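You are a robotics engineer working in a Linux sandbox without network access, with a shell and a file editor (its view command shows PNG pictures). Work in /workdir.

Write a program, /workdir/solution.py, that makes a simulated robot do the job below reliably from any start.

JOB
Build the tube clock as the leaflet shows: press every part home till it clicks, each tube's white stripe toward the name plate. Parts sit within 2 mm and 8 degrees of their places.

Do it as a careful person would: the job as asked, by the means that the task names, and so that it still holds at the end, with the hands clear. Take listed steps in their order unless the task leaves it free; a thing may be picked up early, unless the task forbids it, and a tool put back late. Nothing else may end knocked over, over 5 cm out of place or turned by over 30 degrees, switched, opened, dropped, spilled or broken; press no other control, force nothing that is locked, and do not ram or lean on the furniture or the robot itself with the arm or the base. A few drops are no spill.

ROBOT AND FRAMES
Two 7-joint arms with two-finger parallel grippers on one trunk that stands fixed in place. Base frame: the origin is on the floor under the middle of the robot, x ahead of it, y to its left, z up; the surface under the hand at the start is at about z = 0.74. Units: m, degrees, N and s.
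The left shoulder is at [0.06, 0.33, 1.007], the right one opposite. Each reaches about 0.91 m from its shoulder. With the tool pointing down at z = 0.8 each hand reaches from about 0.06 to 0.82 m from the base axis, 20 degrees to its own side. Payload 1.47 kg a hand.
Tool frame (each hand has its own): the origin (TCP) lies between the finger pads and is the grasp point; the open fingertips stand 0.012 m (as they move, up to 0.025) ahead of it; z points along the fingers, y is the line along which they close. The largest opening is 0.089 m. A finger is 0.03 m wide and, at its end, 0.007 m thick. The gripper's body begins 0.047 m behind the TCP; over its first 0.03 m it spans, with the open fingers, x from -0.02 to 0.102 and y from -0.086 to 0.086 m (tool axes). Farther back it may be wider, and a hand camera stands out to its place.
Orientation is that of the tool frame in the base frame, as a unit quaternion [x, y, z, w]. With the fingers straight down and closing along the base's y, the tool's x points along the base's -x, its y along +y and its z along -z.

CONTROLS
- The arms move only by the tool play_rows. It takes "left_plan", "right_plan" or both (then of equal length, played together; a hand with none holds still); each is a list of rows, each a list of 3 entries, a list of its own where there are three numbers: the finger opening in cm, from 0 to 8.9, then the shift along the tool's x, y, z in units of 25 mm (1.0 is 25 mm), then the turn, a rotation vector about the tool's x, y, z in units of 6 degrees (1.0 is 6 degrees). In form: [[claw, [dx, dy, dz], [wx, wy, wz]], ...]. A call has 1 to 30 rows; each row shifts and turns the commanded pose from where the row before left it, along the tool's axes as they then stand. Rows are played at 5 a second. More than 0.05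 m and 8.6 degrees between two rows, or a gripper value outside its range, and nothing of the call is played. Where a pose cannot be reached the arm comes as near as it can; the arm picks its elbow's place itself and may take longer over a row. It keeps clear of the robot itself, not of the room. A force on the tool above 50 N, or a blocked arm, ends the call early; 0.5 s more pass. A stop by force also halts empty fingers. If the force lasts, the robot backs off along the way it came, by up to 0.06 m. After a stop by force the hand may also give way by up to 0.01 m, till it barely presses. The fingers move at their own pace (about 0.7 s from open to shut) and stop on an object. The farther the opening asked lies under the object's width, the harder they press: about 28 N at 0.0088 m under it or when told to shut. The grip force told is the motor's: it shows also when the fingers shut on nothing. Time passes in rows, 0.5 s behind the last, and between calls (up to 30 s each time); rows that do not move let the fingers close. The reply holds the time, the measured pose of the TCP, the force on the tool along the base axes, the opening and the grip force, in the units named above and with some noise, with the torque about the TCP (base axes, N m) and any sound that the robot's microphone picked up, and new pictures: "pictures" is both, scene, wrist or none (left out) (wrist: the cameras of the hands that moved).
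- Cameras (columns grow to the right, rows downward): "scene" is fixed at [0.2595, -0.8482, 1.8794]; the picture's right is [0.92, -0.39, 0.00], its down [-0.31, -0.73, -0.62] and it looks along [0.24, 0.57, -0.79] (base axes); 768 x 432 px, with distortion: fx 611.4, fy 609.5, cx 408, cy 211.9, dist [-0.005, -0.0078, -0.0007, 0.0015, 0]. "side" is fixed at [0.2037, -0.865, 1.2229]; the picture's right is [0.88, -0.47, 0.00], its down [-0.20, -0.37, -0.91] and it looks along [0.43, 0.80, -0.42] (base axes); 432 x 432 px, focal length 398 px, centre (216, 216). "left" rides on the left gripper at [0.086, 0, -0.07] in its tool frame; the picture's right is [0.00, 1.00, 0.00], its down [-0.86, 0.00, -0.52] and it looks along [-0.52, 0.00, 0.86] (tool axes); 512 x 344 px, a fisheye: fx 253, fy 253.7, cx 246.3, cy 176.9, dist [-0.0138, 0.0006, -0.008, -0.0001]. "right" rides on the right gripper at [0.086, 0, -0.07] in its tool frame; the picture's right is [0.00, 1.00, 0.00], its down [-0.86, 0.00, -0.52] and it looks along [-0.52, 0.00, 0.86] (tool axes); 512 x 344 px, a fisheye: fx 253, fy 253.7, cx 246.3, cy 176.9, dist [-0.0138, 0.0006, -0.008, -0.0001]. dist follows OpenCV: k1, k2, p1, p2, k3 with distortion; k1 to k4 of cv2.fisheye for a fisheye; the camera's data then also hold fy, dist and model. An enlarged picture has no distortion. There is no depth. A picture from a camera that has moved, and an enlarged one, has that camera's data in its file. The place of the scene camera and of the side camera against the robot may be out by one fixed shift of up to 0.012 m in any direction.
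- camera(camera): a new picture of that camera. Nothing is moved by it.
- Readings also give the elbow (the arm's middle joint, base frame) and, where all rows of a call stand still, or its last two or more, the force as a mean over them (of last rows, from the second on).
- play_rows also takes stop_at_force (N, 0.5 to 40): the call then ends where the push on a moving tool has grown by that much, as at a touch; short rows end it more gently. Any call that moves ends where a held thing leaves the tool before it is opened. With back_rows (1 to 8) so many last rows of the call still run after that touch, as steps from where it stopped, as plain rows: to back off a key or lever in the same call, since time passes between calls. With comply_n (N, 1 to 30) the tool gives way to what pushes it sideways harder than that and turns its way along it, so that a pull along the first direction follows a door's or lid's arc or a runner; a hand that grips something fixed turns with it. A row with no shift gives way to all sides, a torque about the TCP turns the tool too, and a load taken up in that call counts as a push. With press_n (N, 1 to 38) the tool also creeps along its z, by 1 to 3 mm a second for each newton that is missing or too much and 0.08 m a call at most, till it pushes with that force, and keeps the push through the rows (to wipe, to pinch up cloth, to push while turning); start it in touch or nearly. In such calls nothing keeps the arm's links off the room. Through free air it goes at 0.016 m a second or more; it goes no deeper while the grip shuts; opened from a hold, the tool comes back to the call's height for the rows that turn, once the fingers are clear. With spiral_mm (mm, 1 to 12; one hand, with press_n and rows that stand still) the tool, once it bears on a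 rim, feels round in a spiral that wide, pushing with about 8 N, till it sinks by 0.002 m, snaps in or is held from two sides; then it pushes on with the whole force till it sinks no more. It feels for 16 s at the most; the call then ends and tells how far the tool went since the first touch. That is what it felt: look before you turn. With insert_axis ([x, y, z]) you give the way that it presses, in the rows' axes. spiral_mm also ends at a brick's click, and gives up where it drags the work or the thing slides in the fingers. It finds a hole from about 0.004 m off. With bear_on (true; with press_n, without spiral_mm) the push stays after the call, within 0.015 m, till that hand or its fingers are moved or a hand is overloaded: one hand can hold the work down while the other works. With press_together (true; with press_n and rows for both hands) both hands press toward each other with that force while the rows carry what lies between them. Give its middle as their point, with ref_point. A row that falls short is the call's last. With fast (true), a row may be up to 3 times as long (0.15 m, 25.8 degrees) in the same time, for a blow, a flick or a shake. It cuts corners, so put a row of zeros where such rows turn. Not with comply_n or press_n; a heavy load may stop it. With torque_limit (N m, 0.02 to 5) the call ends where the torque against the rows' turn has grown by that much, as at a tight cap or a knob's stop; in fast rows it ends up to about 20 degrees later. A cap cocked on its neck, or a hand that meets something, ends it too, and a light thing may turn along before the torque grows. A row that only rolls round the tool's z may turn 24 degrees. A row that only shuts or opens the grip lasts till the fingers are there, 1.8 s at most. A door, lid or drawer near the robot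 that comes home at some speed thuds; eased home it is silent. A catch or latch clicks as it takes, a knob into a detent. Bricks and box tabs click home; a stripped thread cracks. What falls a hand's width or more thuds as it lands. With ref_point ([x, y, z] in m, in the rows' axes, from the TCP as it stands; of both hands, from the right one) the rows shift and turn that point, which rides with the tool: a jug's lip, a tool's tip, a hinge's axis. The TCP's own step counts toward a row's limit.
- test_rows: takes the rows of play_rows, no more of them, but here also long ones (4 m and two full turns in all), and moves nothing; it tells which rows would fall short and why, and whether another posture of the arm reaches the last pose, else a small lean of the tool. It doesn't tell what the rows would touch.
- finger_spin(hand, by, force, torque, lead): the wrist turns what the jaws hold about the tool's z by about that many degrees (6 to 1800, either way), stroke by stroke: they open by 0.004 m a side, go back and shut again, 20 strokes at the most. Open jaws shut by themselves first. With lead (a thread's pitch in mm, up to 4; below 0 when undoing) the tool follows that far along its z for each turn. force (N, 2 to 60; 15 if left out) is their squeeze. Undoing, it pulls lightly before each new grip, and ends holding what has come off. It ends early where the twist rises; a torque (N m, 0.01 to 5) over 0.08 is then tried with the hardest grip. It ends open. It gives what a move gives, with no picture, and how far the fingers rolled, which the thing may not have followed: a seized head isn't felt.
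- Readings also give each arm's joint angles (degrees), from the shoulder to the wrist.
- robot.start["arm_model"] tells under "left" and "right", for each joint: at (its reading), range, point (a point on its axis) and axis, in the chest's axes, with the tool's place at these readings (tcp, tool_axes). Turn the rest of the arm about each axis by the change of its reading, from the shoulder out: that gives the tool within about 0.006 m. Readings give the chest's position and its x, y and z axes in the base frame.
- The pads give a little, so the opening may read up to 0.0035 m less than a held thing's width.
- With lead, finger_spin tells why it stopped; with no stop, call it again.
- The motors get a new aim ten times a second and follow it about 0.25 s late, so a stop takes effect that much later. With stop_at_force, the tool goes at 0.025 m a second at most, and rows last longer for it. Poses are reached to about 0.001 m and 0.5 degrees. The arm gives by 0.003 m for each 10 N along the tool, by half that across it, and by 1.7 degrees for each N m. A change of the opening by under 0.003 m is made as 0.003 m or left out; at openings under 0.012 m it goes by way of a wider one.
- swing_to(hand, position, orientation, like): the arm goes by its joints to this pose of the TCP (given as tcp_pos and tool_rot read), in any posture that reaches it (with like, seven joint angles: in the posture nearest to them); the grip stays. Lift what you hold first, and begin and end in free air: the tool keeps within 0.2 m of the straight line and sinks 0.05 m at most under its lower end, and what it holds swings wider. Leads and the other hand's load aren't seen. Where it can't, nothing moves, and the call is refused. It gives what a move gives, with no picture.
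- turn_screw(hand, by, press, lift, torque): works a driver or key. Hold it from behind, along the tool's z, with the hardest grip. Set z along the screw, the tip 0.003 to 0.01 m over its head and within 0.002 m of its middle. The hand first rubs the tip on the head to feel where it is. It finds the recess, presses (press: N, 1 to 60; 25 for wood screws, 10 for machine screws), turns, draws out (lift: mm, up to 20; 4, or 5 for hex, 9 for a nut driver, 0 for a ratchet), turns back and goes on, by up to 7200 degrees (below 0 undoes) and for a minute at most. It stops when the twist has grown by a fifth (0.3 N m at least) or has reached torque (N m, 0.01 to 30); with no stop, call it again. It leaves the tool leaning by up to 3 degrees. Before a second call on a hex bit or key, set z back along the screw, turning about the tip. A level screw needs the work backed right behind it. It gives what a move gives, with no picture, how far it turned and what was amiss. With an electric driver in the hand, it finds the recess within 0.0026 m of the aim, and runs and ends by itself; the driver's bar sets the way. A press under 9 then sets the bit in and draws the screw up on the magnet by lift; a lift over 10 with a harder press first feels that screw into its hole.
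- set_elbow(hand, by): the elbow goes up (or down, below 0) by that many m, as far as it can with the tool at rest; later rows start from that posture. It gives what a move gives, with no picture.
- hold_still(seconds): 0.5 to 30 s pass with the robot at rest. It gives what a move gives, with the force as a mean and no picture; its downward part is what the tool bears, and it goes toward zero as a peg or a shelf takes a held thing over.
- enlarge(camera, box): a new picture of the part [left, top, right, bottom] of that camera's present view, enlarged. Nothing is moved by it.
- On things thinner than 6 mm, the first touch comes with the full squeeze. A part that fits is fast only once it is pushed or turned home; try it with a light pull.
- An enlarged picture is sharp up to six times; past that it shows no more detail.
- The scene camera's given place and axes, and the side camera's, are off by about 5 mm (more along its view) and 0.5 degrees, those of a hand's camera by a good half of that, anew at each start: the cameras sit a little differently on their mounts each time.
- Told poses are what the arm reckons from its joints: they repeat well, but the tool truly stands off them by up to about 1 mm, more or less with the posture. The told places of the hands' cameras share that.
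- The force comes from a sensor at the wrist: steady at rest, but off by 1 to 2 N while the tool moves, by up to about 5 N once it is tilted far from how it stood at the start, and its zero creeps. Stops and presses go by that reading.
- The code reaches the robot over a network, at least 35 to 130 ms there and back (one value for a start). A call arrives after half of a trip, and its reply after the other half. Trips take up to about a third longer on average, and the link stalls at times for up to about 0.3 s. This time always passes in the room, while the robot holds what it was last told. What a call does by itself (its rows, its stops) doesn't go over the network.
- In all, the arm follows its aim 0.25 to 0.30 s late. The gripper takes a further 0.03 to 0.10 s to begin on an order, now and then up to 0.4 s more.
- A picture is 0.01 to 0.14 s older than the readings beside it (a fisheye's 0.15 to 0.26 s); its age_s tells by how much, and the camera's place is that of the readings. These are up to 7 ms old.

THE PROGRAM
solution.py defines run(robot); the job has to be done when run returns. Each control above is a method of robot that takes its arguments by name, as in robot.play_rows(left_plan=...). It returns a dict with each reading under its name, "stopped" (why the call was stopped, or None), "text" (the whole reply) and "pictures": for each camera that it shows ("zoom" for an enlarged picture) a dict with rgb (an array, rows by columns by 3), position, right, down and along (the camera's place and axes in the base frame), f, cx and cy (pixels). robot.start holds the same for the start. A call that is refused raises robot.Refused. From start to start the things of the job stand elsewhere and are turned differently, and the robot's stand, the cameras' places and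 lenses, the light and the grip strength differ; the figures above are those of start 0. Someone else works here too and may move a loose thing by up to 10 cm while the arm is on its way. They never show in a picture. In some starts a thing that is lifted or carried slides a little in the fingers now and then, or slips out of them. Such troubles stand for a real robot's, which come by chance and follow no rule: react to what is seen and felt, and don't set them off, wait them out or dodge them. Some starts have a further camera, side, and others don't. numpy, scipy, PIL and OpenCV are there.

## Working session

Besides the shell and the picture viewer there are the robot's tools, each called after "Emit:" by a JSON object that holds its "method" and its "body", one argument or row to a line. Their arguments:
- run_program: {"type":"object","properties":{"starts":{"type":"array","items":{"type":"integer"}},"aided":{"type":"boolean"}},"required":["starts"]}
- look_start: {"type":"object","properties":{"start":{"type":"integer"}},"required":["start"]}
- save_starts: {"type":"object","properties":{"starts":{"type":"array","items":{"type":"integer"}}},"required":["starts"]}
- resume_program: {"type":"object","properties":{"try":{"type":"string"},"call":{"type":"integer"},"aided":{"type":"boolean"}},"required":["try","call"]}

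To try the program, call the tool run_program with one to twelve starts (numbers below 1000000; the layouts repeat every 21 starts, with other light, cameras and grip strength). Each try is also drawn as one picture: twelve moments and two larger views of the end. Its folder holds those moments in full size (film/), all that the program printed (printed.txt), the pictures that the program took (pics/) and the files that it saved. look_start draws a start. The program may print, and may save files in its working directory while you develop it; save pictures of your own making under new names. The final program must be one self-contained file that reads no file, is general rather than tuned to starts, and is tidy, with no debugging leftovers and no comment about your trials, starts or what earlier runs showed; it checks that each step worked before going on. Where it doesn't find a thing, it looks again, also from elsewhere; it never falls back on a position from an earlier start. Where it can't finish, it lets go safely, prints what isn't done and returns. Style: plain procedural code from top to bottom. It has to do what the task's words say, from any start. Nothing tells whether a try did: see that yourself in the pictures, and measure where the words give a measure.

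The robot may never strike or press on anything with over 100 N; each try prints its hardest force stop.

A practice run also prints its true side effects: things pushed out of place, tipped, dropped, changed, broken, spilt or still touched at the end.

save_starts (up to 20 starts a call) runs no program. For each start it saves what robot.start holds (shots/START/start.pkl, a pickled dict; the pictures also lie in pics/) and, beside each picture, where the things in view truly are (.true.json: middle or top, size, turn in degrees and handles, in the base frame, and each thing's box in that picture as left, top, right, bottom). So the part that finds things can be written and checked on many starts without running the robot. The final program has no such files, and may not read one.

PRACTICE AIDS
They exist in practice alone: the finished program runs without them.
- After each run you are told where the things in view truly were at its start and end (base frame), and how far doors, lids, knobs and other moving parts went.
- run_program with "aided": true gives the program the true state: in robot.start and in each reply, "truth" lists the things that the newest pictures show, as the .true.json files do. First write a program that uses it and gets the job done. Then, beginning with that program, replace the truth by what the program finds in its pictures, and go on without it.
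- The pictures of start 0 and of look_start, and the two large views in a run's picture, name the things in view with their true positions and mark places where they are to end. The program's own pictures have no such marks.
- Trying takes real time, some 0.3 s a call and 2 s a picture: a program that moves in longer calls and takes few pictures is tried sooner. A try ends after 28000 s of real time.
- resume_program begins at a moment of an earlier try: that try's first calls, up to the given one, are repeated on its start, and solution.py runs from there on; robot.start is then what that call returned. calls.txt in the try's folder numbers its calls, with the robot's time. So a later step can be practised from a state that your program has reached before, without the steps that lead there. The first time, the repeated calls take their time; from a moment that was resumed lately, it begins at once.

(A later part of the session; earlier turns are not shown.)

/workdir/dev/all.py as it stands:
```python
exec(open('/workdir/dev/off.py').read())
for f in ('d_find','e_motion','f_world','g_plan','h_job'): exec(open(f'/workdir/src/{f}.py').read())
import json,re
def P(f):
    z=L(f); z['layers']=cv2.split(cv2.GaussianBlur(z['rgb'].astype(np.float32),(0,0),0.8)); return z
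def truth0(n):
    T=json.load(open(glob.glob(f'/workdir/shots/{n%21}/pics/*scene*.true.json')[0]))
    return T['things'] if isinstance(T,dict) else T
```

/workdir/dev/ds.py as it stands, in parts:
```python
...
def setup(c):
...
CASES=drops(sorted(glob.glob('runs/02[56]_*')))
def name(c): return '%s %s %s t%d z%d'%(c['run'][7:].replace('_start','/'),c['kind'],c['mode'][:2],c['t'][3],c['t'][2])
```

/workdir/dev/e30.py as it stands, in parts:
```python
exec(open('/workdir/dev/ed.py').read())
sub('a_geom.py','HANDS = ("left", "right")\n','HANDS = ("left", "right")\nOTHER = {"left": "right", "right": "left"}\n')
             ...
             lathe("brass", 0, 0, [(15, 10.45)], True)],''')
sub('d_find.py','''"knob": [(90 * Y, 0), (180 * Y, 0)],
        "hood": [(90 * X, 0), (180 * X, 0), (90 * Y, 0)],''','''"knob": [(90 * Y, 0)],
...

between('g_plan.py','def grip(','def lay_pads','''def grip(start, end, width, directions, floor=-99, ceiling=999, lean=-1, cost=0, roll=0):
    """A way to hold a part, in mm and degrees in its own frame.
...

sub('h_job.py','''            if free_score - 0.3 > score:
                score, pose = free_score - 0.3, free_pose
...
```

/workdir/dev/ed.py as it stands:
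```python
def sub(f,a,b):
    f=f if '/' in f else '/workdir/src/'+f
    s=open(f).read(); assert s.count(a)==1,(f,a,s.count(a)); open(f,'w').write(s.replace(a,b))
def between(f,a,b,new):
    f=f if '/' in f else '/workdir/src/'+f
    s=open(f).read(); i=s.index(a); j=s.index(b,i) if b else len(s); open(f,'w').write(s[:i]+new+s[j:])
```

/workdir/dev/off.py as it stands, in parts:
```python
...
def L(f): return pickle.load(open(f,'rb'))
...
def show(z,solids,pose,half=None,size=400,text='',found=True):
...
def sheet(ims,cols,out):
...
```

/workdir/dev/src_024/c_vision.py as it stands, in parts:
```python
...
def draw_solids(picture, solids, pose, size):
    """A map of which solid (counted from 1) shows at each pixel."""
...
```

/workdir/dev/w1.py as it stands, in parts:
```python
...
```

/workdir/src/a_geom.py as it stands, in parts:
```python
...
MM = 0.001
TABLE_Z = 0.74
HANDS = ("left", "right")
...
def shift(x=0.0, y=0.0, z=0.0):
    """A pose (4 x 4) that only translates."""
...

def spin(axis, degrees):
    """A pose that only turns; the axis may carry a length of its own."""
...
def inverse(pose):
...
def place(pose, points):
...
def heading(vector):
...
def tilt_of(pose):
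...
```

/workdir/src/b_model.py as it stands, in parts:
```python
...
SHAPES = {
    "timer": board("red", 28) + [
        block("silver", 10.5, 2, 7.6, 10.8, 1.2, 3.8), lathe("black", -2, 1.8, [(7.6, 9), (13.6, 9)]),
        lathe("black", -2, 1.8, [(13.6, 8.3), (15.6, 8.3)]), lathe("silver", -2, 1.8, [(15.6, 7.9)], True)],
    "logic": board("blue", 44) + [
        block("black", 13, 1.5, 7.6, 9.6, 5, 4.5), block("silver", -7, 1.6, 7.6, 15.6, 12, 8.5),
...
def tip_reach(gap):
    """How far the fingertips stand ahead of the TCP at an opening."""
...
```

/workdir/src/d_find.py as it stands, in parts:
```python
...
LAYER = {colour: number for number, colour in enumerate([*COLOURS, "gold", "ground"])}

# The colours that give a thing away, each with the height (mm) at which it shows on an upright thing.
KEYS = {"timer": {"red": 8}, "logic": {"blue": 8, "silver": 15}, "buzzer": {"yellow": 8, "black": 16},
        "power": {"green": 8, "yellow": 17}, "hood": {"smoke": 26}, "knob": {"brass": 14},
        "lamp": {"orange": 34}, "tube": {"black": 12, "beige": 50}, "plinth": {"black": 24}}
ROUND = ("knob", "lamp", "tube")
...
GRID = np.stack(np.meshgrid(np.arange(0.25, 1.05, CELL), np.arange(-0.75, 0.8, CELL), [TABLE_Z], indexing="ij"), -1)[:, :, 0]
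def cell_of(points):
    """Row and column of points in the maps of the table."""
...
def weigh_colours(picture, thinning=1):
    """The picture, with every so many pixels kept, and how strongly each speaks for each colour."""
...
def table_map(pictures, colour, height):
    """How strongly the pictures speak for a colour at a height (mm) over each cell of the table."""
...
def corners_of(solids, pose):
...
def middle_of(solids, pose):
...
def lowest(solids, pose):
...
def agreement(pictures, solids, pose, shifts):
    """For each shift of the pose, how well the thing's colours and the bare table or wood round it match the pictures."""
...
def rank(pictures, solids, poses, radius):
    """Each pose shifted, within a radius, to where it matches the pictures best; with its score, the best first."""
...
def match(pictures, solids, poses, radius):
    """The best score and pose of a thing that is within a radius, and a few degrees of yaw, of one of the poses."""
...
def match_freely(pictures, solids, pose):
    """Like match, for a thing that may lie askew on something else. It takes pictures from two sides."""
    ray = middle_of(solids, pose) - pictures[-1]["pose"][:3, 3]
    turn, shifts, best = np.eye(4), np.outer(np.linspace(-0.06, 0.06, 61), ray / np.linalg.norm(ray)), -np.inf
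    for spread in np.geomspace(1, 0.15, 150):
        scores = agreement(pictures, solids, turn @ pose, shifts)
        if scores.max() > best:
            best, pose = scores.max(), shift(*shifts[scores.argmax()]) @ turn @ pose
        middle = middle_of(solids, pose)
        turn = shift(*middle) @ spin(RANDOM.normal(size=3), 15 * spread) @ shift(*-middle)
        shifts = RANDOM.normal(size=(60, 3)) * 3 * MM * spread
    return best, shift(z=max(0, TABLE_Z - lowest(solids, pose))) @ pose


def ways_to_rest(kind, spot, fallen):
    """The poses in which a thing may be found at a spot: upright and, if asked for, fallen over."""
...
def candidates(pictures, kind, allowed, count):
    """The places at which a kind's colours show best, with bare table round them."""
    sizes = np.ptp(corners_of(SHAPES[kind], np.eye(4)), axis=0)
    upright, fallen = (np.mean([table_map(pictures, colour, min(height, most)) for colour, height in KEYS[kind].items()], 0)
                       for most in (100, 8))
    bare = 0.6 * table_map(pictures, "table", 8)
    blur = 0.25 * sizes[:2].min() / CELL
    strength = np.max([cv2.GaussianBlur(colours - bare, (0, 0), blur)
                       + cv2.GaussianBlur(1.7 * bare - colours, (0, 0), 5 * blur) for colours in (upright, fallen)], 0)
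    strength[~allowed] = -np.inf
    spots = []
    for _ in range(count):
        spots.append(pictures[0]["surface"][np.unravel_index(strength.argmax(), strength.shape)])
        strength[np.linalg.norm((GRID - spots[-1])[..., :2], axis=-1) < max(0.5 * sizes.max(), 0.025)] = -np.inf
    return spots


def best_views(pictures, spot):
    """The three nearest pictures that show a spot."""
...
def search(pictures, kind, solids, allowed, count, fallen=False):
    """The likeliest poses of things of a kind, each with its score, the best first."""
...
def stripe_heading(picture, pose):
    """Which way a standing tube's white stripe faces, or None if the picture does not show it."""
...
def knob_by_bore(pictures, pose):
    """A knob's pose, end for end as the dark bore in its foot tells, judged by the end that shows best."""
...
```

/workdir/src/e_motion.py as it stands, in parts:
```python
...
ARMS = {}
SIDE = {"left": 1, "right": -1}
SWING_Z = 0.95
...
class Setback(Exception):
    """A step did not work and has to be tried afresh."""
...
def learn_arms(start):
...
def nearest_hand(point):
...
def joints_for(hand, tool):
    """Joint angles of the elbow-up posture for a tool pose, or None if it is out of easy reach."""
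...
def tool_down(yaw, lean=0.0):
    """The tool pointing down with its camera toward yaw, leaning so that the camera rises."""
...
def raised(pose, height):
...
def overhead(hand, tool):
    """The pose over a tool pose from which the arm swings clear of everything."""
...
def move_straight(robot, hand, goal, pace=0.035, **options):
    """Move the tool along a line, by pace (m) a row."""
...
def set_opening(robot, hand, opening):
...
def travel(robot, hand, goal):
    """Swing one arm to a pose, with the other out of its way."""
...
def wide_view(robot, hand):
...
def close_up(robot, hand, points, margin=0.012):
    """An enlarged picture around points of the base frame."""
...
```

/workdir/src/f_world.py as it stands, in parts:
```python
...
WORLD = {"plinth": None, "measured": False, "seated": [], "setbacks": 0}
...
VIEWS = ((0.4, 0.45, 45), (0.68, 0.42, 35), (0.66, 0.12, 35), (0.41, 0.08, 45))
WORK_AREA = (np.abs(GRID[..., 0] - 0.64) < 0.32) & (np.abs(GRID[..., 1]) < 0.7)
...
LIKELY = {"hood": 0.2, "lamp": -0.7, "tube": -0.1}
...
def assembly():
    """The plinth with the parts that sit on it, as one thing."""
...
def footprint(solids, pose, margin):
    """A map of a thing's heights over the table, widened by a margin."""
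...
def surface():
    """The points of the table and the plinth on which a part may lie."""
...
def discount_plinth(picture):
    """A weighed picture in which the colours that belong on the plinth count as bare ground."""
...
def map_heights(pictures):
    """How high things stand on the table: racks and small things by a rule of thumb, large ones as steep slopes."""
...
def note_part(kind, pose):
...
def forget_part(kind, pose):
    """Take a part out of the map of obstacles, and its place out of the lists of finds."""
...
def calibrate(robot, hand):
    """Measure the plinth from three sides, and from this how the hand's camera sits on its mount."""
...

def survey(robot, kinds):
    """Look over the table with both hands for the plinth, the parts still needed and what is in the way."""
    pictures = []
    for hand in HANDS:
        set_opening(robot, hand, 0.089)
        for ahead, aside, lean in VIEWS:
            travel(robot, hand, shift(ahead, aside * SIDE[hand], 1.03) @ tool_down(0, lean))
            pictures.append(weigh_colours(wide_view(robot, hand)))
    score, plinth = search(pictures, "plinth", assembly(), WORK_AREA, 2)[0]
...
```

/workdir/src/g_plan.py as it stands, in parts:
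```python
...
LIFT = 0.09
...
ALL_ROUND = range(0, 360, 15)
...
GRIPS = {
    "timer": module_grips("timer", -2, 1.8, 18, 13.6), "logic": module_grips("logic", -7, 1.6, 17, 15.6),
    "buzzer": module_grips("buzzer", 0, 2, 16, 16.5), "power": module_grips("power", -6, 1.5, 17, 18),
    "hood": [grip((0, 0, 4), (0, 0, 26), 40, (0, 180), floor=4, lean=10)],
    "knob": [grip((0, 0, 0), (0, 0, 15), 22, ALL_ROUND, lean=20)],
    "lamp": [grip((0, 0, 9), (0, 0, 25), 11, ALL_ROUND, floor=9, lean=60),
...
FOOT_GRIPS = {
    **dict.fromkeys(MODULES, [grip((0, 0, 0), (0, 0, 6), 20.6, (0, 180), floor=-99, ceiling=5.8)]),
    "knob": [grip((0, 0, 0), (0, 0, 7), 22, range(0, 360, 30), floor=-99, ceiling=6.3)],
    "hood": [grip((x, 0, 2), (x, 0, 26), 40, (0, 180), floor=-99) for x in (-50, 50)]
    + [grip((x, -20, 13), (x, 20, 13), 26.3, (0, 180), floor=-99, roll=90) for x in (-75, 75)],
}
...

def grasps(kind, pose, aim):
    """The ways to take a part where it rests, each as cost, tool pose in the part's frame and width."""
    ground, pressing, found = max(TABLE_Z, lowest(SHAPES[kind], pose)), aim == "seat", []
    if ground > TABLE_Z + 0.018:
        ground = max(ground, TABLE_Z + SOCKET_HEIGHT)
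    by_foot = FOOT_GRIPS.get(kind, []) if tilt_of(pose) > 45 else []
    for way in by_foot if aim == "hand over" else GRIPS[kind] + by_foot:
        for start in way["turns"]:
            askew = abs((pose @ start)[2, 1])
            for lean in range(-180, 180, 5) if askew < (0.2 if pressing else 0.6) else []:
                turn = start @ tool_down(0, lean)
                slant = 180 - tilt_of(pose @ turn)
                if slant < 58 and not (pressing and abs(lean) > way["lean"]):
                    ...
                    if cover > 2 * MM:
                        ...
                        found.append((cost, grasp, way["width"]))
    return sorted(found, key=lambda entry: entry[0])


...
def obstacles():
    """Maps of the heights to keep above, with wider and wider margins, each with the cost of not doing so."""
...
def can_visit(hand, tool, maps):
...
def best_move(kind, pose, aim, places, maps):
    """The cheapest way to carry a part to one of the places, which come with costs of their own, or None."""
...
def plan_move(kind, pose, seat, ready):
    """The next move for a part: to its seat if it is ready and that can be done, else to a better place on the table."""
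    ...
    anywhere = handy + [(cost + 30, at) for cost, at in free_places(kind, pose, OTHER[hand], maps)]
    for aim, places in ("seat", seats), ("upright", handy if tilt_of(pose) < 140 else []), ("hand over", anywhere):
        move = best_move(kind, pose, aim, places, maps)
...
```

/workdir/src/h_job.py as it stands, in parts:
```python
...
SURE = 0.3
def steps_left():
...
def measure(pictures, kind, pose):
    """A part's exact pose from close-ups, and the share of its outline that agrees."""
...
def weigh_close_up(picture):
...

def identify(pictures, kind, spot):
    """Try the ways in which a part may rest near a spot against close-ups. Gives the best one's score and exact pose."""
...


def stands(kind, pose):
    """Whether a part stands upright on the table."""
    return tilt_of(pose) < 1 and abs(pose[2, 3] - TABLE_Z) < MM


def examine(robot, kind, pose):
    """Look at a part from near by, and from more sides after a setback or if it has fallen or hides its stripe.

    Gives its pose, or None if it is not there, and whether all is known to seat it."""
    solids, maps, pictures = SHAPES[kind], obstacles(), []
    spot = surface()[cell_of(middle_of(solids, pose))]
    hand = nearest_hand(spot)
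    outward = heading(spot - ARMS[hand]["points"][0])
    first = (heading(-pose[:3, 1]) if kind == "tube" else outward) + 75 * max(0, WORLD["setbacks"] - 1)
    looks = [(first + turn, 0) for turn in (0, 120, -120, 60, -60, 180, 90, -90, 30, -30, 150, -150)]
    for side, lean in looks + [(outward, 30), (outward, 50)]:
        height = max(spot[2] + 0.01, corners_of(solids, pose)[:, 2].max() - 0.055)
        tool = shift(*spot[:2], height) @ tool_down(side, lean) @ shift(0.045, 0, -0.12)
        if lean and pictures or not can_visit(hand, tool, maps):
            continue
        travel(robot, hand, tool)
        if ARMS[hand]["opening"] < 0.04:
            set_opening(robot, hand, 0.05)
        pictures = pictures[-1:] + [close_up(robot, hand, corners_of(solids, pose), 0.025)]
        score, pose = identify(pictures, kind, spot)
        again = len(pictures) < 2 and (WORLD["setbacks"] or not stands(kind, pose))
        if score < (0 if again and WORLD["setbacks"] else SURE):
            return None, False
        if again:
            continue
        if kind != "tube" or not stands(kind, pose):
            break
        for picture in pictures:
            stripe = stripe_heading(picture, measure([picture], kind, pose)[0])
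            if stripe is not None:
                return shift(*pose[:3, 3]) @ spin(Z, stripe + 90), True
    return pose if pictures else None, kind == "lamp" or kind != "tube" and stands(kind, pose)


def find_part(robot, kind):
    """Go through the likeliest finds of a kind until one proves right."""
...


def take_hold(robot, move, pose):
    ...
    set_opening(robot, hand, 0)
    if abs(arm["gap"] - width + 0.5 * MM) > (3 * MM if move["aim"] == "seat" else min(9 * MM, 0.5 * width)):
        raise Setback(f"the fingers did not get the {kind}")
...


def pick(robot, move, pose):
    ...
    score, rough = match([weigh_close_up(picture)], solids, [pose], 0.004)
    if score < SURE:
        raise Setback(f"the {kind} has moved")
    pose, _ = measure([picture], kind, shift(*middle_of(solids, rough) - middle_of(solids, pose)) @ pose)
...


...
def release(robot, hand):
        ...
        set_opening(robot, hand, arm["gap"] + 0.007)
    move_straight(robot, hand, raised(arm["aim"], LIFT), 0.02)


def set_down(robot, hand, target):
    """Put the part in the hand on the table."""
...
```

```bash
cd /workdir; cat > dev/e31.py <<'E'
exec(open('/workdir/dev/ed.py').read())
sub('d_find.py','''    upright, fallen = (np.mean([table_map(pictures, colour, min(height, most)) for colour, height in KEYS[kind].items()], 0)
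                       for most in (100, 8))
    bare = 0.6 * table_map(pictures, "table", 8)
''','''    upright = np.mean([table_map(pictures, colour, height) for colour, height in KEYS[kind].items()], 0)
    fallen, bare = table_map(pictures, next(iter(KEYS[kind])), 8), 0.6 * table_map(pictures, "ground", 8)
''')
sub('d_find.py','with bare table round them','with bare ground round them')
sub('d_find.py','''each with the height (mm) at which it shows on an upright thing.
''','''each with the height (mm) at which it shows on an upright thing.
# The first shows however the thing lies.
''')
between('f_world.py','def survey(',None,'''def find_plinth(robot, pictures):
    """Find the plinth in wide views, and measure it unless it stands where it stood."""
    score, plinth = search(pictures, "plinth", assembly(), WORK_AREA, 2)[0]
    if WORLD["measured"]:
        known = WORLD["plinth"]
        if score < rank(best_views(pictures, known[:3, 3]), assembly(), [known], 0.008)[0][0] + 0.08:
            return
    if score < -0.4:
        raise Setback("the plinth is not to be seen")
    WORLD.update(plinth=plinth, measured=False)
    for hand in HANDS[::-1]:
        calibrate(robot, hand)
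    WORLD["measured"] = True


def survey(robot, kinds):
    """Look over the table with both hands for the plinth, the parts still needed and what is in the way.

    After repeated setbacks the views are taken from other places."""
    pictures, aslant = [], (0, 0, 1, -1)[WORLD["setbacks"] % 4]
    for hand in HANDS:
        set_opening(robot, hand, 0.089)
        for ahead, aside, lean in VIEWS:
            position = shift(ahead, (aside + 0.07 * aslant) * SIDE[hand], 1.03)
            travel(robot, hand, position @ tool_down(-15 * aslant * SIDE[hand], lean))
            pictures.append(weigh_colours(wide_view(robot, hand)))
    find_plinth(robot, pictures)
    map_heights(pictures)
    pictures = [discount_plinth(picture) for picture in pictures]
    # After a setback any part may have fallen over, or onto the plinth.
    troubled = WORLD["setbacks"] > 0
    allowed = WORK_AREA & (WORLD["fixed"] < 0.03) & ((footprint(SHAPES["plinth"], WORLD["plinth"], 0.004) == 0) | troubled)
    WORLD["finds"] = {kind: search(pictures, kind, SHAPES[kind], allowed, kinds.count(kind) + 5, troubled or kind == "lamp")
                      for kind in dict.fromkeys(kinds)}
    for kind, least in LIKELY.items():
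        for score, pose in WORLD["finds"].get(kind, [])[:kinds.count(kind)]:
            if score > least:
                note_part(kind, pose)


''')
sub('g_plan.py','''    by_foot = FOOT_GRIPS.get(kind, []) if tilt_of(pose) > 45 else []
    for way in by_foot if aim == "hand over" else GRIPS[kind] + by_foot:
''','''    for way in FOOT_GRIPS.get(kind, []) if aim == "hand over" else GRIPS[kind]:
''')
sub('g_plan.py','''    return sorted(found, key=lambda entry: entry[0])
''','''    return sorted(found + (rough_grasps(kind, pose) if aim == "as it lies" else []), key=lambda entry: entry[0])
''')
sub('g_plan.py','def grasps(','''def rough_grasps(kind, pose):
    """Grasps right across a part however it lies, also off its middle or shallow, to get it out of a tight spot."""
    corners, found = corners_of(SHAPES[kind], pose), []
    for direction in ALL_ROUND:
        local = place(spin(Z, -direction), corners)
        (_, width, height), middle = np.ptp(local, axis=0), (local.min(0) + local.max(0)) / 2
        for lean, aside, share in product((0, 20, 40), (0, -6, 6, -11, 11), (0.1, 0.35, 0.6)) if width < 0.06 else []:
            tool = spin(Z, direction) @ shift(*middle) @ tool_down(0, lean) @ shift(aside * MM, 0, -tip_reach(width))
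            tips = place(tool, [[side, 0, tip_reach(width)] for side in (-0.015, 0.015)])
            tool = raised(tool, corners[:, 2].min() + max(1.5 * MM, share * height) - tips[:, 2].min())
            found.append((30 + 600 * width + 0.5 * lean + abs(aside) + 40 * share, inverse(pose) @ tool, width))
    return found


def grasps(''')
between('g_plan.py','''    for aim, places in ("seat", seats)''',None,'''    aims = {"seat": seats, "upright": handy if tilt_of(pose) < 140 else [], "hand over": anywhere if tilt_of(pose) > 45 else []}
    for aim, places in aims.items():
        move = best_move(kind, pose, aim, places, maps)
        if not move and places and tilt_of(pose) > 70:
            onward = (entry for entry in handy if best_move(kind, entry[1] @ lying, aim, places, maps))
            move = best_move(kind, pose, "as it lies", list(islice(onward, 6)), maps)
        if move:
            return move
    move = best_move(kind, pose, "as it lies", anywhere, maps)
    if not move:
        raise Setback(f"there is no way to take the {kind}")
    return move


''')
between('h_job.py','def identify','def find_part','''def stands(kind, pose):
    """Whether a part stands upright on the table."""
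    return tilt_of(pose) < 1 and abs(pose[2, 3] - TABLE_Z) < MM


def identify(pictures, kind, spot):
    """Try the ways in which a part may rest near a spot against close-ups. Gives the best one's score and exact pose."""
    solids, weighed, found = SHAPES[kind], [weigh_close_up(picture) for picture in pictures], []
    ways = ways_to_rest(kind, spot, True)
    for _, rough in rank(weighed, solids, ways, 0.015)[:8]:
        score, rough = match(weighed, solids, [rough], 0.0046)
        found.append((score, *measure(pictures, kind, rough)))
    score, pose, _ = max(found, key=lambda entry: entry[0] + entry[2])
    if len(pictures) > 1 and WORLD["setbacks"]:
        askew = max((match_freely(weighed, solids, rough) for _, rough in rank(weighed[-1:], solids, ways, 0.015)[:8]),
                    key=lambda entry: entry[0])
        if askew[0] > score + 0.4 or score < SURE:
            score, pose = askew[0] - 0.15, askew[1]
    if kind == "knob":
        pose = knob_by_bore(pictures, pose)
    if kind in ROUND and tilt_of(pose) > 1:
        pose = pose @ spin(Z, heading(pose[2, :2]))
    if score > SURE and not stands(kind, pose):
        # What seems to be a fallen part may be another part that stands.
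        spot = GRID[cell_of(middle_of(solids, pose))]
        for other in {other for other, _ in steps_left()} - {kind}:
            if match(weighed, SHAPES[other], ways_to_rest(other, spot, False), 0.01)[0] > score + 0.2:
                return -np.inf, pose
    return score, pose


def examine(robot, kind, pose):
    """Look at a part from near by, and from more sides after a setback or if it has fallen or hides its stripe.

    Gives its pose, or None if it is not there, and whether all is known to seat it."""
    solids, maps, pictures, score = SHAPES[kind], obstacles(), [], 0
    spot = surface()[cell_of(middle_of(solids, pose))]
    hand = nearest_hand(spot)
    outward = heading(spot - ARMS[hand]["points"][0])
    first = (heading(-pose[:3, 1]) if kind == "tube" else outward) + 75 * max(0, WORLD["setbacks"] - 1)
    looks = [(first + turn, 0) for turn in (0, 120, -120, 60, -60, 180, 90, -90, 30, -30, 150, -150)]
    for side, lean in looks + [(outward, 30), (outward, 50)]:
        height = max(spot[2] + 0.01, corners_of(solids, pose)[:, 2].max() - 0.055)
        tool = shift(*spot[:2], height) @ tool_down(side, lean) @ shift(0.045, 0, -0.12)
        if lean and pictures or not can_visit(hand, tool, maps):
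            continue
        travel(robot, hand, tool)
        if ARMS[hand]["opening"] < 0.04:
            set_opening(robot, hand, 0.05)
        pictures = pictures[-1:] + [close_up(robot, hand, corners_of(solids, pose), 0.025)]
        score, pose = identify(pictures, kind, spot)
        if len(pictures) < 2 and (score > -0.4 if WORLD["setbacks"] else score > SURE and not stands(kind, pose)):
            continue
        if score < SURE or kind != "tube" or not stands(kind, pose):
            break
        for picture in pictures:
            stripe = stripe_heading(picture, measure([picture], kind, pose)[0])
            if stripe is not None:
                return shift(*pose[:3, 3]) @ spin(Z, stripe + 90), True
    return pose if score >= SURE else None, kind == "lamp" or kind != "tube" and stands(kind, pose)


''')
sub('h_job.py','''    if score < SURE:
        raise Setback(f"the {kind} has moved")''','''    if score < (SURE if stands(kind, pose) else -0.2):
        raise Setback(f"the {kind} has moved")''')
sub('h_job.py','''    if abs(arm["gap"] - width + 0.5 * MM) > (3 * MM if move["aim"] == "seat" else min(9 * MM, 0.5 * width)):''',
'''    if abs(arm["gap"] - width + 0.5 * MM) > (3 * MM if move["aim"] == "seat" else 0.6 * width):''')
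sub('h_job.py','''    move_straight(robot, hand, raised(arm["aim"], LIFT), 0.02)


def set_down''','''    move_straight(robot, hand, raised(arm["aim"], np.clip(SWING_Z - arm["aim"][2, 3], 0, LIFT)), 0.02)


def set_down''')
E
python3 dev/e31.py && dev/build.sh && cat > dev/k4.py <<'E'
exec(open('/workdir/dev/all.py').read())
for s in (0,3,7,14):
  learn_arms(L('shots/%d/start.pkl'%s))
  for hand in HANDS:
    print(s,hand,[[int(joints_for(hand,g) is not None and joints_for(hand,overhead(hand,g)) is not None) for g in [shift(a,(b+0.07*k)*SIDE[hand],1.03)@tool_down(-15*k*SIDE[hand],l) for a,b,l in VIEWS]] for k in (0,1,-1)])
E
python3 dev/k4.py; ls -d runs/01[6-9]* runs/02[0-3]* | tr '\n' ' '; python3 dev/w1.py runs/023_* runs/020_* 2>&1 | cut -c6-
```

```text
1470 solution.py
0 left [[1, 1, 1, 1], [1, 1, 1, 1], [1, 1, 1, 1]]
0 right [[1, 1, 1, 1], [1, 1, 1, 1], [1, 1, 1, 1]]
3 left [[1, 1, 1, 1], [1, 1, 1, 1], [1, 1, 1, 1]]
3 right [[1, 1, 1, 1], [1, 1, 1, 1], [1, 1, 1, 1]]
7 left [[1, 1, 1, 1], [1, 1, 1, 1], [1, 1, 1, 1]]
7 right [[1, 1, 1, 1], [1, 1, 1, 1], [1, 1, 1, 1]]
14 left [[1, 1, 1, 1], [1, 1, 1, 1], [1, 1, 1, 1]]
14 right [[1, 1, 1, 1], [1, 1, 1, 1], [1, 1, 1, 1]]
runs/016_start6 runs/017_start0 runs/017_start11 runs/017_start3 runs/017_start6 runs/018_start6 runs/019_start6 runs/020_start1 runs/020_start10 runs/020_start12 runs/020_start13 runs/020_start15 runs/020_start18 runs/020_start2 runs/020_start4 runs/020_start7 runs/020_start9 runs/021_start1 runs/022_start10 runs/023_start1 runs/023_start12 runs/023_start13 runs/023_start4 runs/023_start7 runs/023_start9 023_start1 |hoo 0.70+ 0.58+ -0.42? |tim 0.25+ -0.67? -0.83? |log 0.47+ 0.45+ -0.15? |buz -0.30+ -0.45? -0.63kn |pow 0.21+ 0.17+ -0.57kn |kno 0.90+ 0.86+ 0.86po 0.44bu |lam -0.01+ -0.01+ -0.88ti -0.89tu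 |tub 0.96+ 0.71+ 0.65+ 0.64+ 0.63+ 0.54+ -0.13lo -0.72la 10s
023_start12 |hoo 1.20+ 1.17+ -0.66? |tim 0.31+ -0.20lo -0.82? |log 0.68+ 0.67+ -0.46ti |buz -0.46+ -0.53po -0.64kn |pow 0.36+ -0.50kn -0.51kn |kno 0.98+ 0.89po 0.83+ 0.30bu |lam -0.05+ -0.37+ -0.88? -1.08? |tub 0.98+ 0.94+ 0.90+ 0.85+ 0.78+ 0.65+ -0.62? -0.76la 9s
023_start13 |hoo 1.38+ 1.22+ 0.23P |tim -0.12+ -0.67P -0.86? |log 0.36+ 0.33+ -0.16? |buz -0.33+ -0.39? -0.55P |pow 0.21+ 0.20+ -0.38kn |kno 0.67+ 0.66+ 0.59bu 0.47po |lam -0.14+ -0.17+ -0.70ti -0.81tu |tub 0.87+ 0.84+ 0.83+ 0.80+ 0.78+ 0.59+ -0.40ti -0.49lo 10s
023_start4 |hoo 1.28+ 1.14+ -0.40? |tim 0.10+ -0.45lo -0.68? |log 0.69+ 0.69+ -0.11? |buz -0.46+ -0.61? -0.63? |pow 0.16+ 0.15+ -0.58kn |kno 0.92+ 0.91+ 0.80po 0.29bu |lam -0.15+ -0.16+ -0.65? -0.85tu |tub 0.89+ 0.84+ 0.70+ 0.64+ 0.61+ 0.40+ -0.60lo -0.67ti 9s
023_start7 |hoo 1.25+ 1.23+ 0.26P |tim 0.22+ -0.57tu -0.72? |log 0.72+ 0.71+ -0.61ti |buz -0.44+ -0.52po -0.58? |pow 0.08+ -0.46kn -0.49kn |kno 0.92+ 0.90po 0.88+ 0.21bu |lam -0.09+ -0.37+ -1.00ti -1.04tu |tub 0.81+ 0.78+ 0.77+ 0.68+ 0.64+ 0.51+ -0.35? -0.67ti 9s
023_start9 |hoo 1.27+ 1.01+ -0.12P |tim 0.25+ -0.59P -0.63? |log 0.76+ 0.74+ -0.62ti |buz 0.06+ -0.52? -0.52? |pow 0.34+ 0.32+ -0.42bu |kno 0.87+ 0.70+ 0.65po 0.58bu |lam 0.13+ 0.04+ -0.94? -0.95ti |tub 0.99+ 0.90+ 0.84+ 0.79+ 0.76+ 0.74+ -0.60ti -0.69? 9s
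020_start1 |hoo 0.76+ 0.58+ -0.04? |tim 0.26+ -0.35lo -0.53? |log 0.46+ 0.44+ -0.15? |buz -0.27+ -0.48? -0.61? |pow 0.17+ 0.16+ -0.54kn |kno 0.89+ 0.87+ 0.87po 0.43bu |lam -0.01+ -0.04+ -1.03ti -1.08? |tub 0.94+ 0.71+ 0.69+ 0.66+ 0.63+ 0.60+ -0.17lo -0.71la 9s
020_start10 |hoo 0.74+ 0.71+ -0.34P |tim 0.27+ -0.64? -0.77bu |log 0.69+ 0.68+ -0.56ti |buz -0.27+ -0.41tu -0.56? |pow 0.33+ 0.30+ -0.42kn |kno 0.91+ 0.86+ 0.81po 0.44bu |lam 0.08+ -0.01+ -0.67? -0.77P |tub 1.06+ 0.91+ 0.88+ 0.75+ 0.72+ 0.67+ -0.09? -0.66bu 9s
020_start12 |hoo 1.21+ 1.16+ -0.67? |tim 0.26+ -0.22lo -0.73? |log 0.74+ 0.71+ -0.45ti |buz -0.45+ -0.53po -0.64kn |pow 0.36+ 0.36+ -0.51kn |kno 0.96po 0.95+ 0.87+ 0.32bu |lam -0.06+ -0.32+ -0.82? -1.05? |tub 0.96+ 0.94+ 0.92+ 0.80+ 0.79+ 0.69+ -0.59? -0.75ti 9s
020_start13 |hoo 1.40+ 1.23+ 0.20P |tim -0.15+ -0.64P -0.85? |log 0.31+ 0.31+ -0.17? |buz -0.31+ -0.36? -0.56P |pow 0.22+ 0.21+ -0.38kn |kno 0.72+ 0.67+ 0.56bu 0.47po |lam -0.13+ -0.32+ -0.72ti -0.73P |tub 0.87+ 0.82+ 0.81+ 0.79+ 0.77+ 0.56+ -0.42ti -0.51lo 9s
020_start15 |hoo 0.74+ 0.58+ -0.56? |tim 0.25+ -0.24lo -0.62P |log 0.63+ 0.63+ -0.58ti |buz -0.43+ -0.59kn -0.65kn |pow 0.22+ -0.42kn -0.59kn |kno 0.99+ 0.86po 0.85+ 0.36bu |lam 0.07+ -0.56+ -0.96? -1.04? |tub 0.94+ 0.81+ 0.80+ 0.76+ 0.72+ 0.59+ -0.07? -0.73la 9s
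020_start18 |hoo 1.34+ 1.29+ -0.63tu |tim -0.07+ -0.64? -0.67? |log 0.69+ 0.67+ -0.62tu |buz -0.27+ -0.64kn -0.68kn |pow 0.07+ -0.48kn -0.51bu |kno 0.95+ 0.95+ 0.71po 0.50bu |lam -0.03+ -0.18+ -0.86P -0.98? |tub 0.96+ 0.68+ 0.52+ 0.51+ 0.38+ 0.22+ -0.53? -0.68la 9s
020_start2 |hoo 1.14+ 1.05+ -0.74? |tim 0.40+ -0.25lo -0.74? |log 0.81+ 0.65+ -0.49ti |buz -0.33+ -0.58? -0.63? |pow 0.43+ 0.43+ -0.47kn |kno 1.03+ 0.98+ 0.66po 0.47bu |lam -0.00+ -0.05+ -0.95? -1.03? |tub 1.05+ 0.97+ 0.97+ 0.90+ 0.89+ 0.76+ -0.44? -0.55la 9s
020_start4 |hoo 1.29+ 1.17+ -0.39? |tim 0.15+ -0.40lo -0.69? |log 0.71+ 0.68+ -0.13? |buz -0.42+ -0.63? -0.69kn |pow 0.15+ 0.14+ -0.60kn |kno 0.90+ 0.89+ 0.83po 0.28bu |lam -0.13+ -0.17+ -0.62? -0.76tu |tub 0.84+ 0.80+ 0.74+ 0.63+ 0.59+ 0.44+ -0.62lo -0.64bu 9s
020_start7 |hoo 1.27+ 1.22+ 0.25P |tim 0.22+ -0.57tu -0.74bu |log 0.75+ 0.70+ -0.62ti |buz -0.39+ -0.53po -0.57? |pow 0.10+ -0.44kn -0.46kn |kno 0.96+ 0.88po 0.88+ 0.21bu |lam -0.11+ -0.33+ -1.01ti -1.05tu |tub 0.80+ 0.79+ 0.75+ 0.72+ 0.65+ 0.55+ -0.32? -0.68ti 9s
020_start9 |hoo 1.26+ 0.99+ -0.17P |tim 0.26+ -0.59P -0.61? |log 0.81+ 0.76+ -0.61ti |buz -0.00+ -0.51? -0.55kn |pow 0.32+ 0.30+ -0.47bu |kno 0.84+ 0.74+ 0.60po 0.55bu |lam 0.15+ 0.11+ -0.93? -0.95? |tub 0.94+ 0.89+ 0.82+ 0.78+ 0.74+ 0.72+ -0.57ti -0.72? 9s
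```

```bash
cd /workdir; cat > dev/i1.py <<'E'
exec(open('/workdir/dev/ds.py').read())
def aimed(z,zz=0.755):
    r=z['pose'][:3,:3]@np.array([(z['rgb'].shape[1]/2-z['cx'])/z['f'],(z['rgb'].shape[0]/2-z['cy'])/z['f'],1]); p=z['pose'][:3,3]
    return p+r*(zz-p[2])/r[2]
def one(c):
    kind=c['kind']; pair=None; E=[f for f in c['exam'] if kind in f][:14]
    for a,b in zip(E,E[1:]):
        if int(b.split('/')[-1][:3])-int(a.split('/')[-1][:3])==1 and all(np.hypot(*(aimed(L(f),0.75+c['t'][2]/1000)[:2]-c['t'][:2]))<0.04 for f in (a,b)): pair=a,b; break
    if not pair: return name(c)+' no pair'
    learn_arms(L('shots/%d/start.pkl'%(int(c['run'].split('start')[1])%21))); V=setup(c); WORLD['finds']={}
    guess=min(search(V,kind,SHAPES[kind],WORK_AREA&(WORLD['fixed']<0.03),7+4*(kind=='tube'),True),key=lambda e:np.hypot(*(middle_of(SHAPES[kind],e[1])[:2]-c['t'][:2])))[1]
    spot=surface()[cell_of(middle_of(SHAPES[kind],guess))]; Zs=[P(f) for f in pair]; t0=time.time()
    s1,_=identify(Zs[:1],kind,spot); s,p=identify(Zs,kind,spot); m=middle_of(SHAPES[kind],p)
    out='%s #%s %.2f %.2f t%.0f low%.0f off%.0f %.0fs'%(name(c),pair[0].split('/')[-1][:3],s1,s,tilt_of(p),(lowest(SHAPES[kind],p)-TABLE_Z)*1000,1000*np.hypot(*(m[:2]-c['t'][:2])),time.time()-t0)
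    forget_part(kind,guess); forget_part(kind,p); t0=time.time()
    try:
        mv=plan_move(kind,p,WORLD['plinth']@steps_left()[0][1],kind=='lamp' or kind!='tube' and stands(kind,p))
        out+=' > %s %s s%.0f w%.0f'%(mv['hand'][0],mv['aim'],180-tilt_of(p@mv['grasp']),mv['width']*1000)
    except Setback: out+=' > NOWAY'
    pickle.dump((c,p,dict(WORLD)),open('/tmp/case_%s_%s.pkl'%(c['run'][5:],pair[0].split('/')[-1][:3]),'wb'))
    return out+' %.0fs'%(time.time()-t0)
from multiprocessing import Pool
for r in Pool(2).imap(one,[c for c in CASES if '026' in c['run'] and (c['t'][3] or c['t'][2])]): print(r,flush=True)
E
time python3 dev/i1.py
```

```text
6/12 timer ra t180 z0 #026 1.11 1.08 t180 low0 off1 6s > l hand over s15 w21 1s
6/12 logic ra t100 z-1 #049 0.38 0.57 t101 low0 off1 4s > r upright s26 w44 0s
6/12 buzzer pl t103 z-2 #085 0.33 0.43 t105 low-0 off0 4s > r as it lies s0 w26 1s
6/12 power pl t155 z21 no pair
6/12 hood ra t172 z0 #190 0.97 1.09 t0 low0 off5 2s > r as it lies s0 w56 0s
6/12 knob pl t90 z-4 #234 1.56 1.35 t90 low-0 off1 2s > r as it lies s0 w18 3s
6/12 knob pl t90 z-1 no pair
6/12 lamp ra t118 z-4 #322 0.23 1.06 t117 low0 off0 3s > l as it lies s8 w11 34s
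6/12 tube pl t92 z-6 #366 0.31 0.35 t88 low0 off1 3s > l upright s33 w18 0s
6/13 timer ra t125 z-3 #026 0.28 0.58 t125 low0 off1 6s > l as it lies s0 w31 3s
6/13 logic pl t180 z0 #069 1.13 1.05 t180 low0 off1 6s > l as it lies s0 w48 2s
6/13 buzzer pl t180 z24 #114 0.55 0.59 t180 low24 off1 6s > r hand over s0 w21 1s
6/13 power ra t98 z-2 #159 0.58 0.78 t98 low0 off0 5s > l upright s18 w36 0s
6/13 hood pl t90 z0 #181 1.16 1.10 t90 low-0 off0 3s > r hand over s5 w26 1s
6/13 knob ra t0 z13 #229 1.39 1.18 t57 low12 off2 4s > l upright s2 w22 1s
6/13 lamp ra t90 z11 no pair
6/13 tube pl t92 z-6 #350 0.62 0.52 t88 low-0 off1 4s > l upright s43 w18 1s
6/3 logic pl t180 z24 no pair
6/3 buzzer pl t127 z-6 #104 0.42 0.41 t110 low50 off39 6s > l upright s30 w20 0s
6/3 power pl t0 z24 #163 0.22 0.32 t0 low24 off0 6s > l as it lies s20 w30 2s
6/3 hood ra t11 z0 #221 0.58 1.17 t20 low0 off1 3s > r upright s23 w40 0s
6/3 knob ra t0 z13 #384 1.15 1.06 t11 low10 off1 3s > l upright s5 w22 1s
6/3 knob pl t152 z23 #470 0.94 0.84 t90 low24 off2 4s > r as it lies s0 w17 4s
6/7 logic pl t180 z0 #069 1.12 0.81 t180 low0 off1 6s > r hand over s5 w21 1s
6/7 power pl t142 z19 #148 0.13 0.60 t145 low22 off1 6s > r as it lies s0 w27 4s
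6/7 hood pl t90 z0 #186 1.47 1.28 t90 low-0 off1 3s > r hand over s0 w26 1s
6/7 knob pl t0 z31 #245 1.27 1.29 t0 low30 off0 4s > r upright s0 w22 1s
6/7 knob pl t0 z30 no pair
6/7 lamp pl t91 z-1 #301 1.36 1.20 t90 low-0 off1 4s > r seat s40 w11 0s
6/7 tube pl t92 z-6 #326 0.60 0.54 t88 low-0 off2 4s > r upright s33 w18 0s
real	2m41.285s
user	5m9.090s
sys	0m2.079s
```

```bash
cd /workdir; python3 - <<'E'
exec(open('/workdir/dev/ed.py').read())
sub('d_find.py','''        scores = agreement(pictures, solids, turn @ pose, shifts)
        if scores.max() > best:''','''        scores = np.mean([agreement([picture], solids, turn @ pose, shifts) for picture in pictures], 0)
        if scores.max() > best:''')
E
cat > /tmp/v.py <<'E'
exec(open('/workdir/dev/all.py').read())
ims=[]
for run,n in (('026_start12',366),('026_start13',350),('026_start7',326)):
    c,p,W=L('/tmp/case_%s_%03d.pkl'%(run,n)); WORLD.update(W)
    for k in (0,1):
        z=P(glob.glob('runs/%s/%03d_*'%(run,n+k))[0]); w=weigh_close_up(z)
        lab=draw_solids(w,SHAPES['tube'],p,w['free'].shape)
        print(run,k,['%s %d %.2f'%(s[0],(lab==i+1).sum(),w['evidence'][LAYER[s[0]]][lab==i+1].mean() if (lab==i+1).any() else 0) for i,s in enumerate(SHAPES['tube'])], {c:round(float(w['evidence'][LAYER[c]][lab==3].mean()),1) for c in ('smoke','beige','table','black')})
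        ims.append(show(z,SHAPES['tube'],p,size=260))
sheet(ims,6,'a')
E
python3 /tmp/v.py
```

```text
026_start12 0 ['black 427 -0.36', 'black 1076 0.37', 'glass 3813 -0.28', 'beige 93 -0.39'] {'smoke': -0.0, 'beige': -0.4, 'table': -1.2, 'black': -1.3}
026_start12 1 ['black 182 -0.86', 'black 1243 0.81', 'glass 4479 0.20', 'beige 638 1.05'] {'smoke': 0.4, 'beige': -0.3, 'table': -1.4, 'black': -1.3}
026_start13 0 ['black 468 0.66', 'black 1150 0.80', 'glass 4138 0.34', 'beige 93 0.88'] {'smoke': 0.6, 'beige': -0.2, 'table': -1.3, 'black': -1.3}
026_start13 1 ['black 204 -0.69', 'black 1338 0.95', 'glass 4922 0.00', 'beige 642 1.12'] {'smoke': 0.5, 'beige': -0.1, 'table': -1.5, 'black': -1.4}
026_start7 0 ['black 435 -0.42', 'black 1123 0.93', 'glass 4073 0.29', 'beige 81 0.84'] {'smoke': 0.4, 'beige': -0.6, 'table': -1.3, 'black': -1.4}
026_start7 1 ['black 223 -0.77', 'black 1369 0.99', 'glass 5027 0.20', 'beige 661 0.55'] {'smoke': 0.4, 'beige': -0.4, 'table': -1.4, 'black': -1.0}
```

View /workdir/v/a.png

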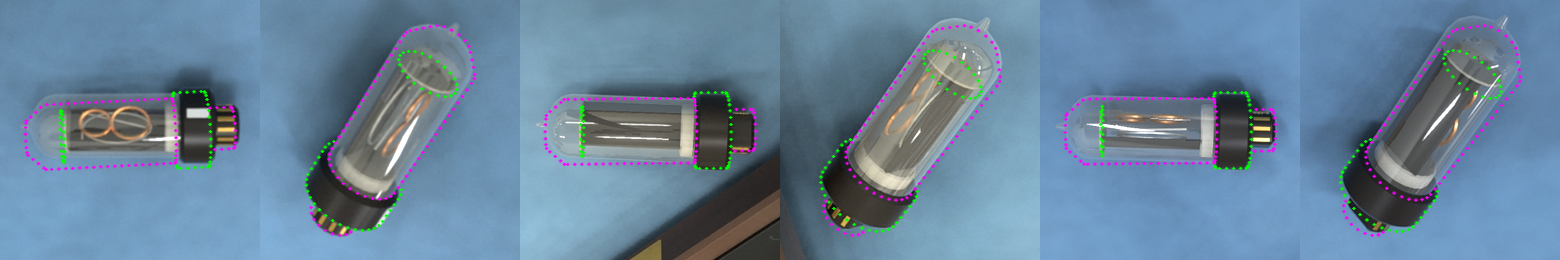

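```bash
cd /workdir; ls; ls dev | head -100; wc -l src/*; cat dev/build.sh
```

```text
__pycache__
dev
pics
runs
shots
solution.py
src
start0
v
a1.py
all.py
b1.py
build.sh
c1.py
col.pkl
col.py
dl.sh
drop.py
ds.py
e0.pkl
e30.py
e31.py
ed.py
embed.py
exp1.py
exp2.py
exp3.py
exp4.py
exp5.py
exp6.py
fits.pkl
g1.py
g2.py
g3.py
h1.py
h2.py
h3.py
h4.py
hold.py
i1.py
judge.py
k2.py
k3.py
k4.py
kin.py
lg.sh
lib0.py
log.py
meas.py
mont.py
mounts.pkl
o1.py
o2.py
o3.py
o4.py
off.py
p1.py
p2.py
p2p.py
pairs.pkl
pairs.py
r1.py
s1.py
s2.py
s3.py
s4.py
skip.py
sq.py
src_023
src_024
state.py
sum.sh
t1.py
t2.py
t3.py
t4.py
t5.py
t6.py
t7.py
t8.py
t9.py
v.py
w1.py
w2.py
w3.py
w4.py
x1.py
x2.py
   68 src/a_geom.py
   71 src/b_model.py
  169 src/c_vision.py
  213 src/d_find.py
  219 src/e_motion.py
  137 src/f_world.py
  244 src/g_plan.py
  349 src/h_job.py
 1470 total
#!/bin/bash
cd /workdir; cat src/[a-h]_*.py > solution.py; for f in "$@"; do cat dev/$f.py >> solution.py; done; python3 -c "import ast;ast.parse(open('/workdir/solution.py').read())" && python3 -m pyflakes solution.py 2>/dev/null | grep -v "redefinition"; wc -l solution.py
```

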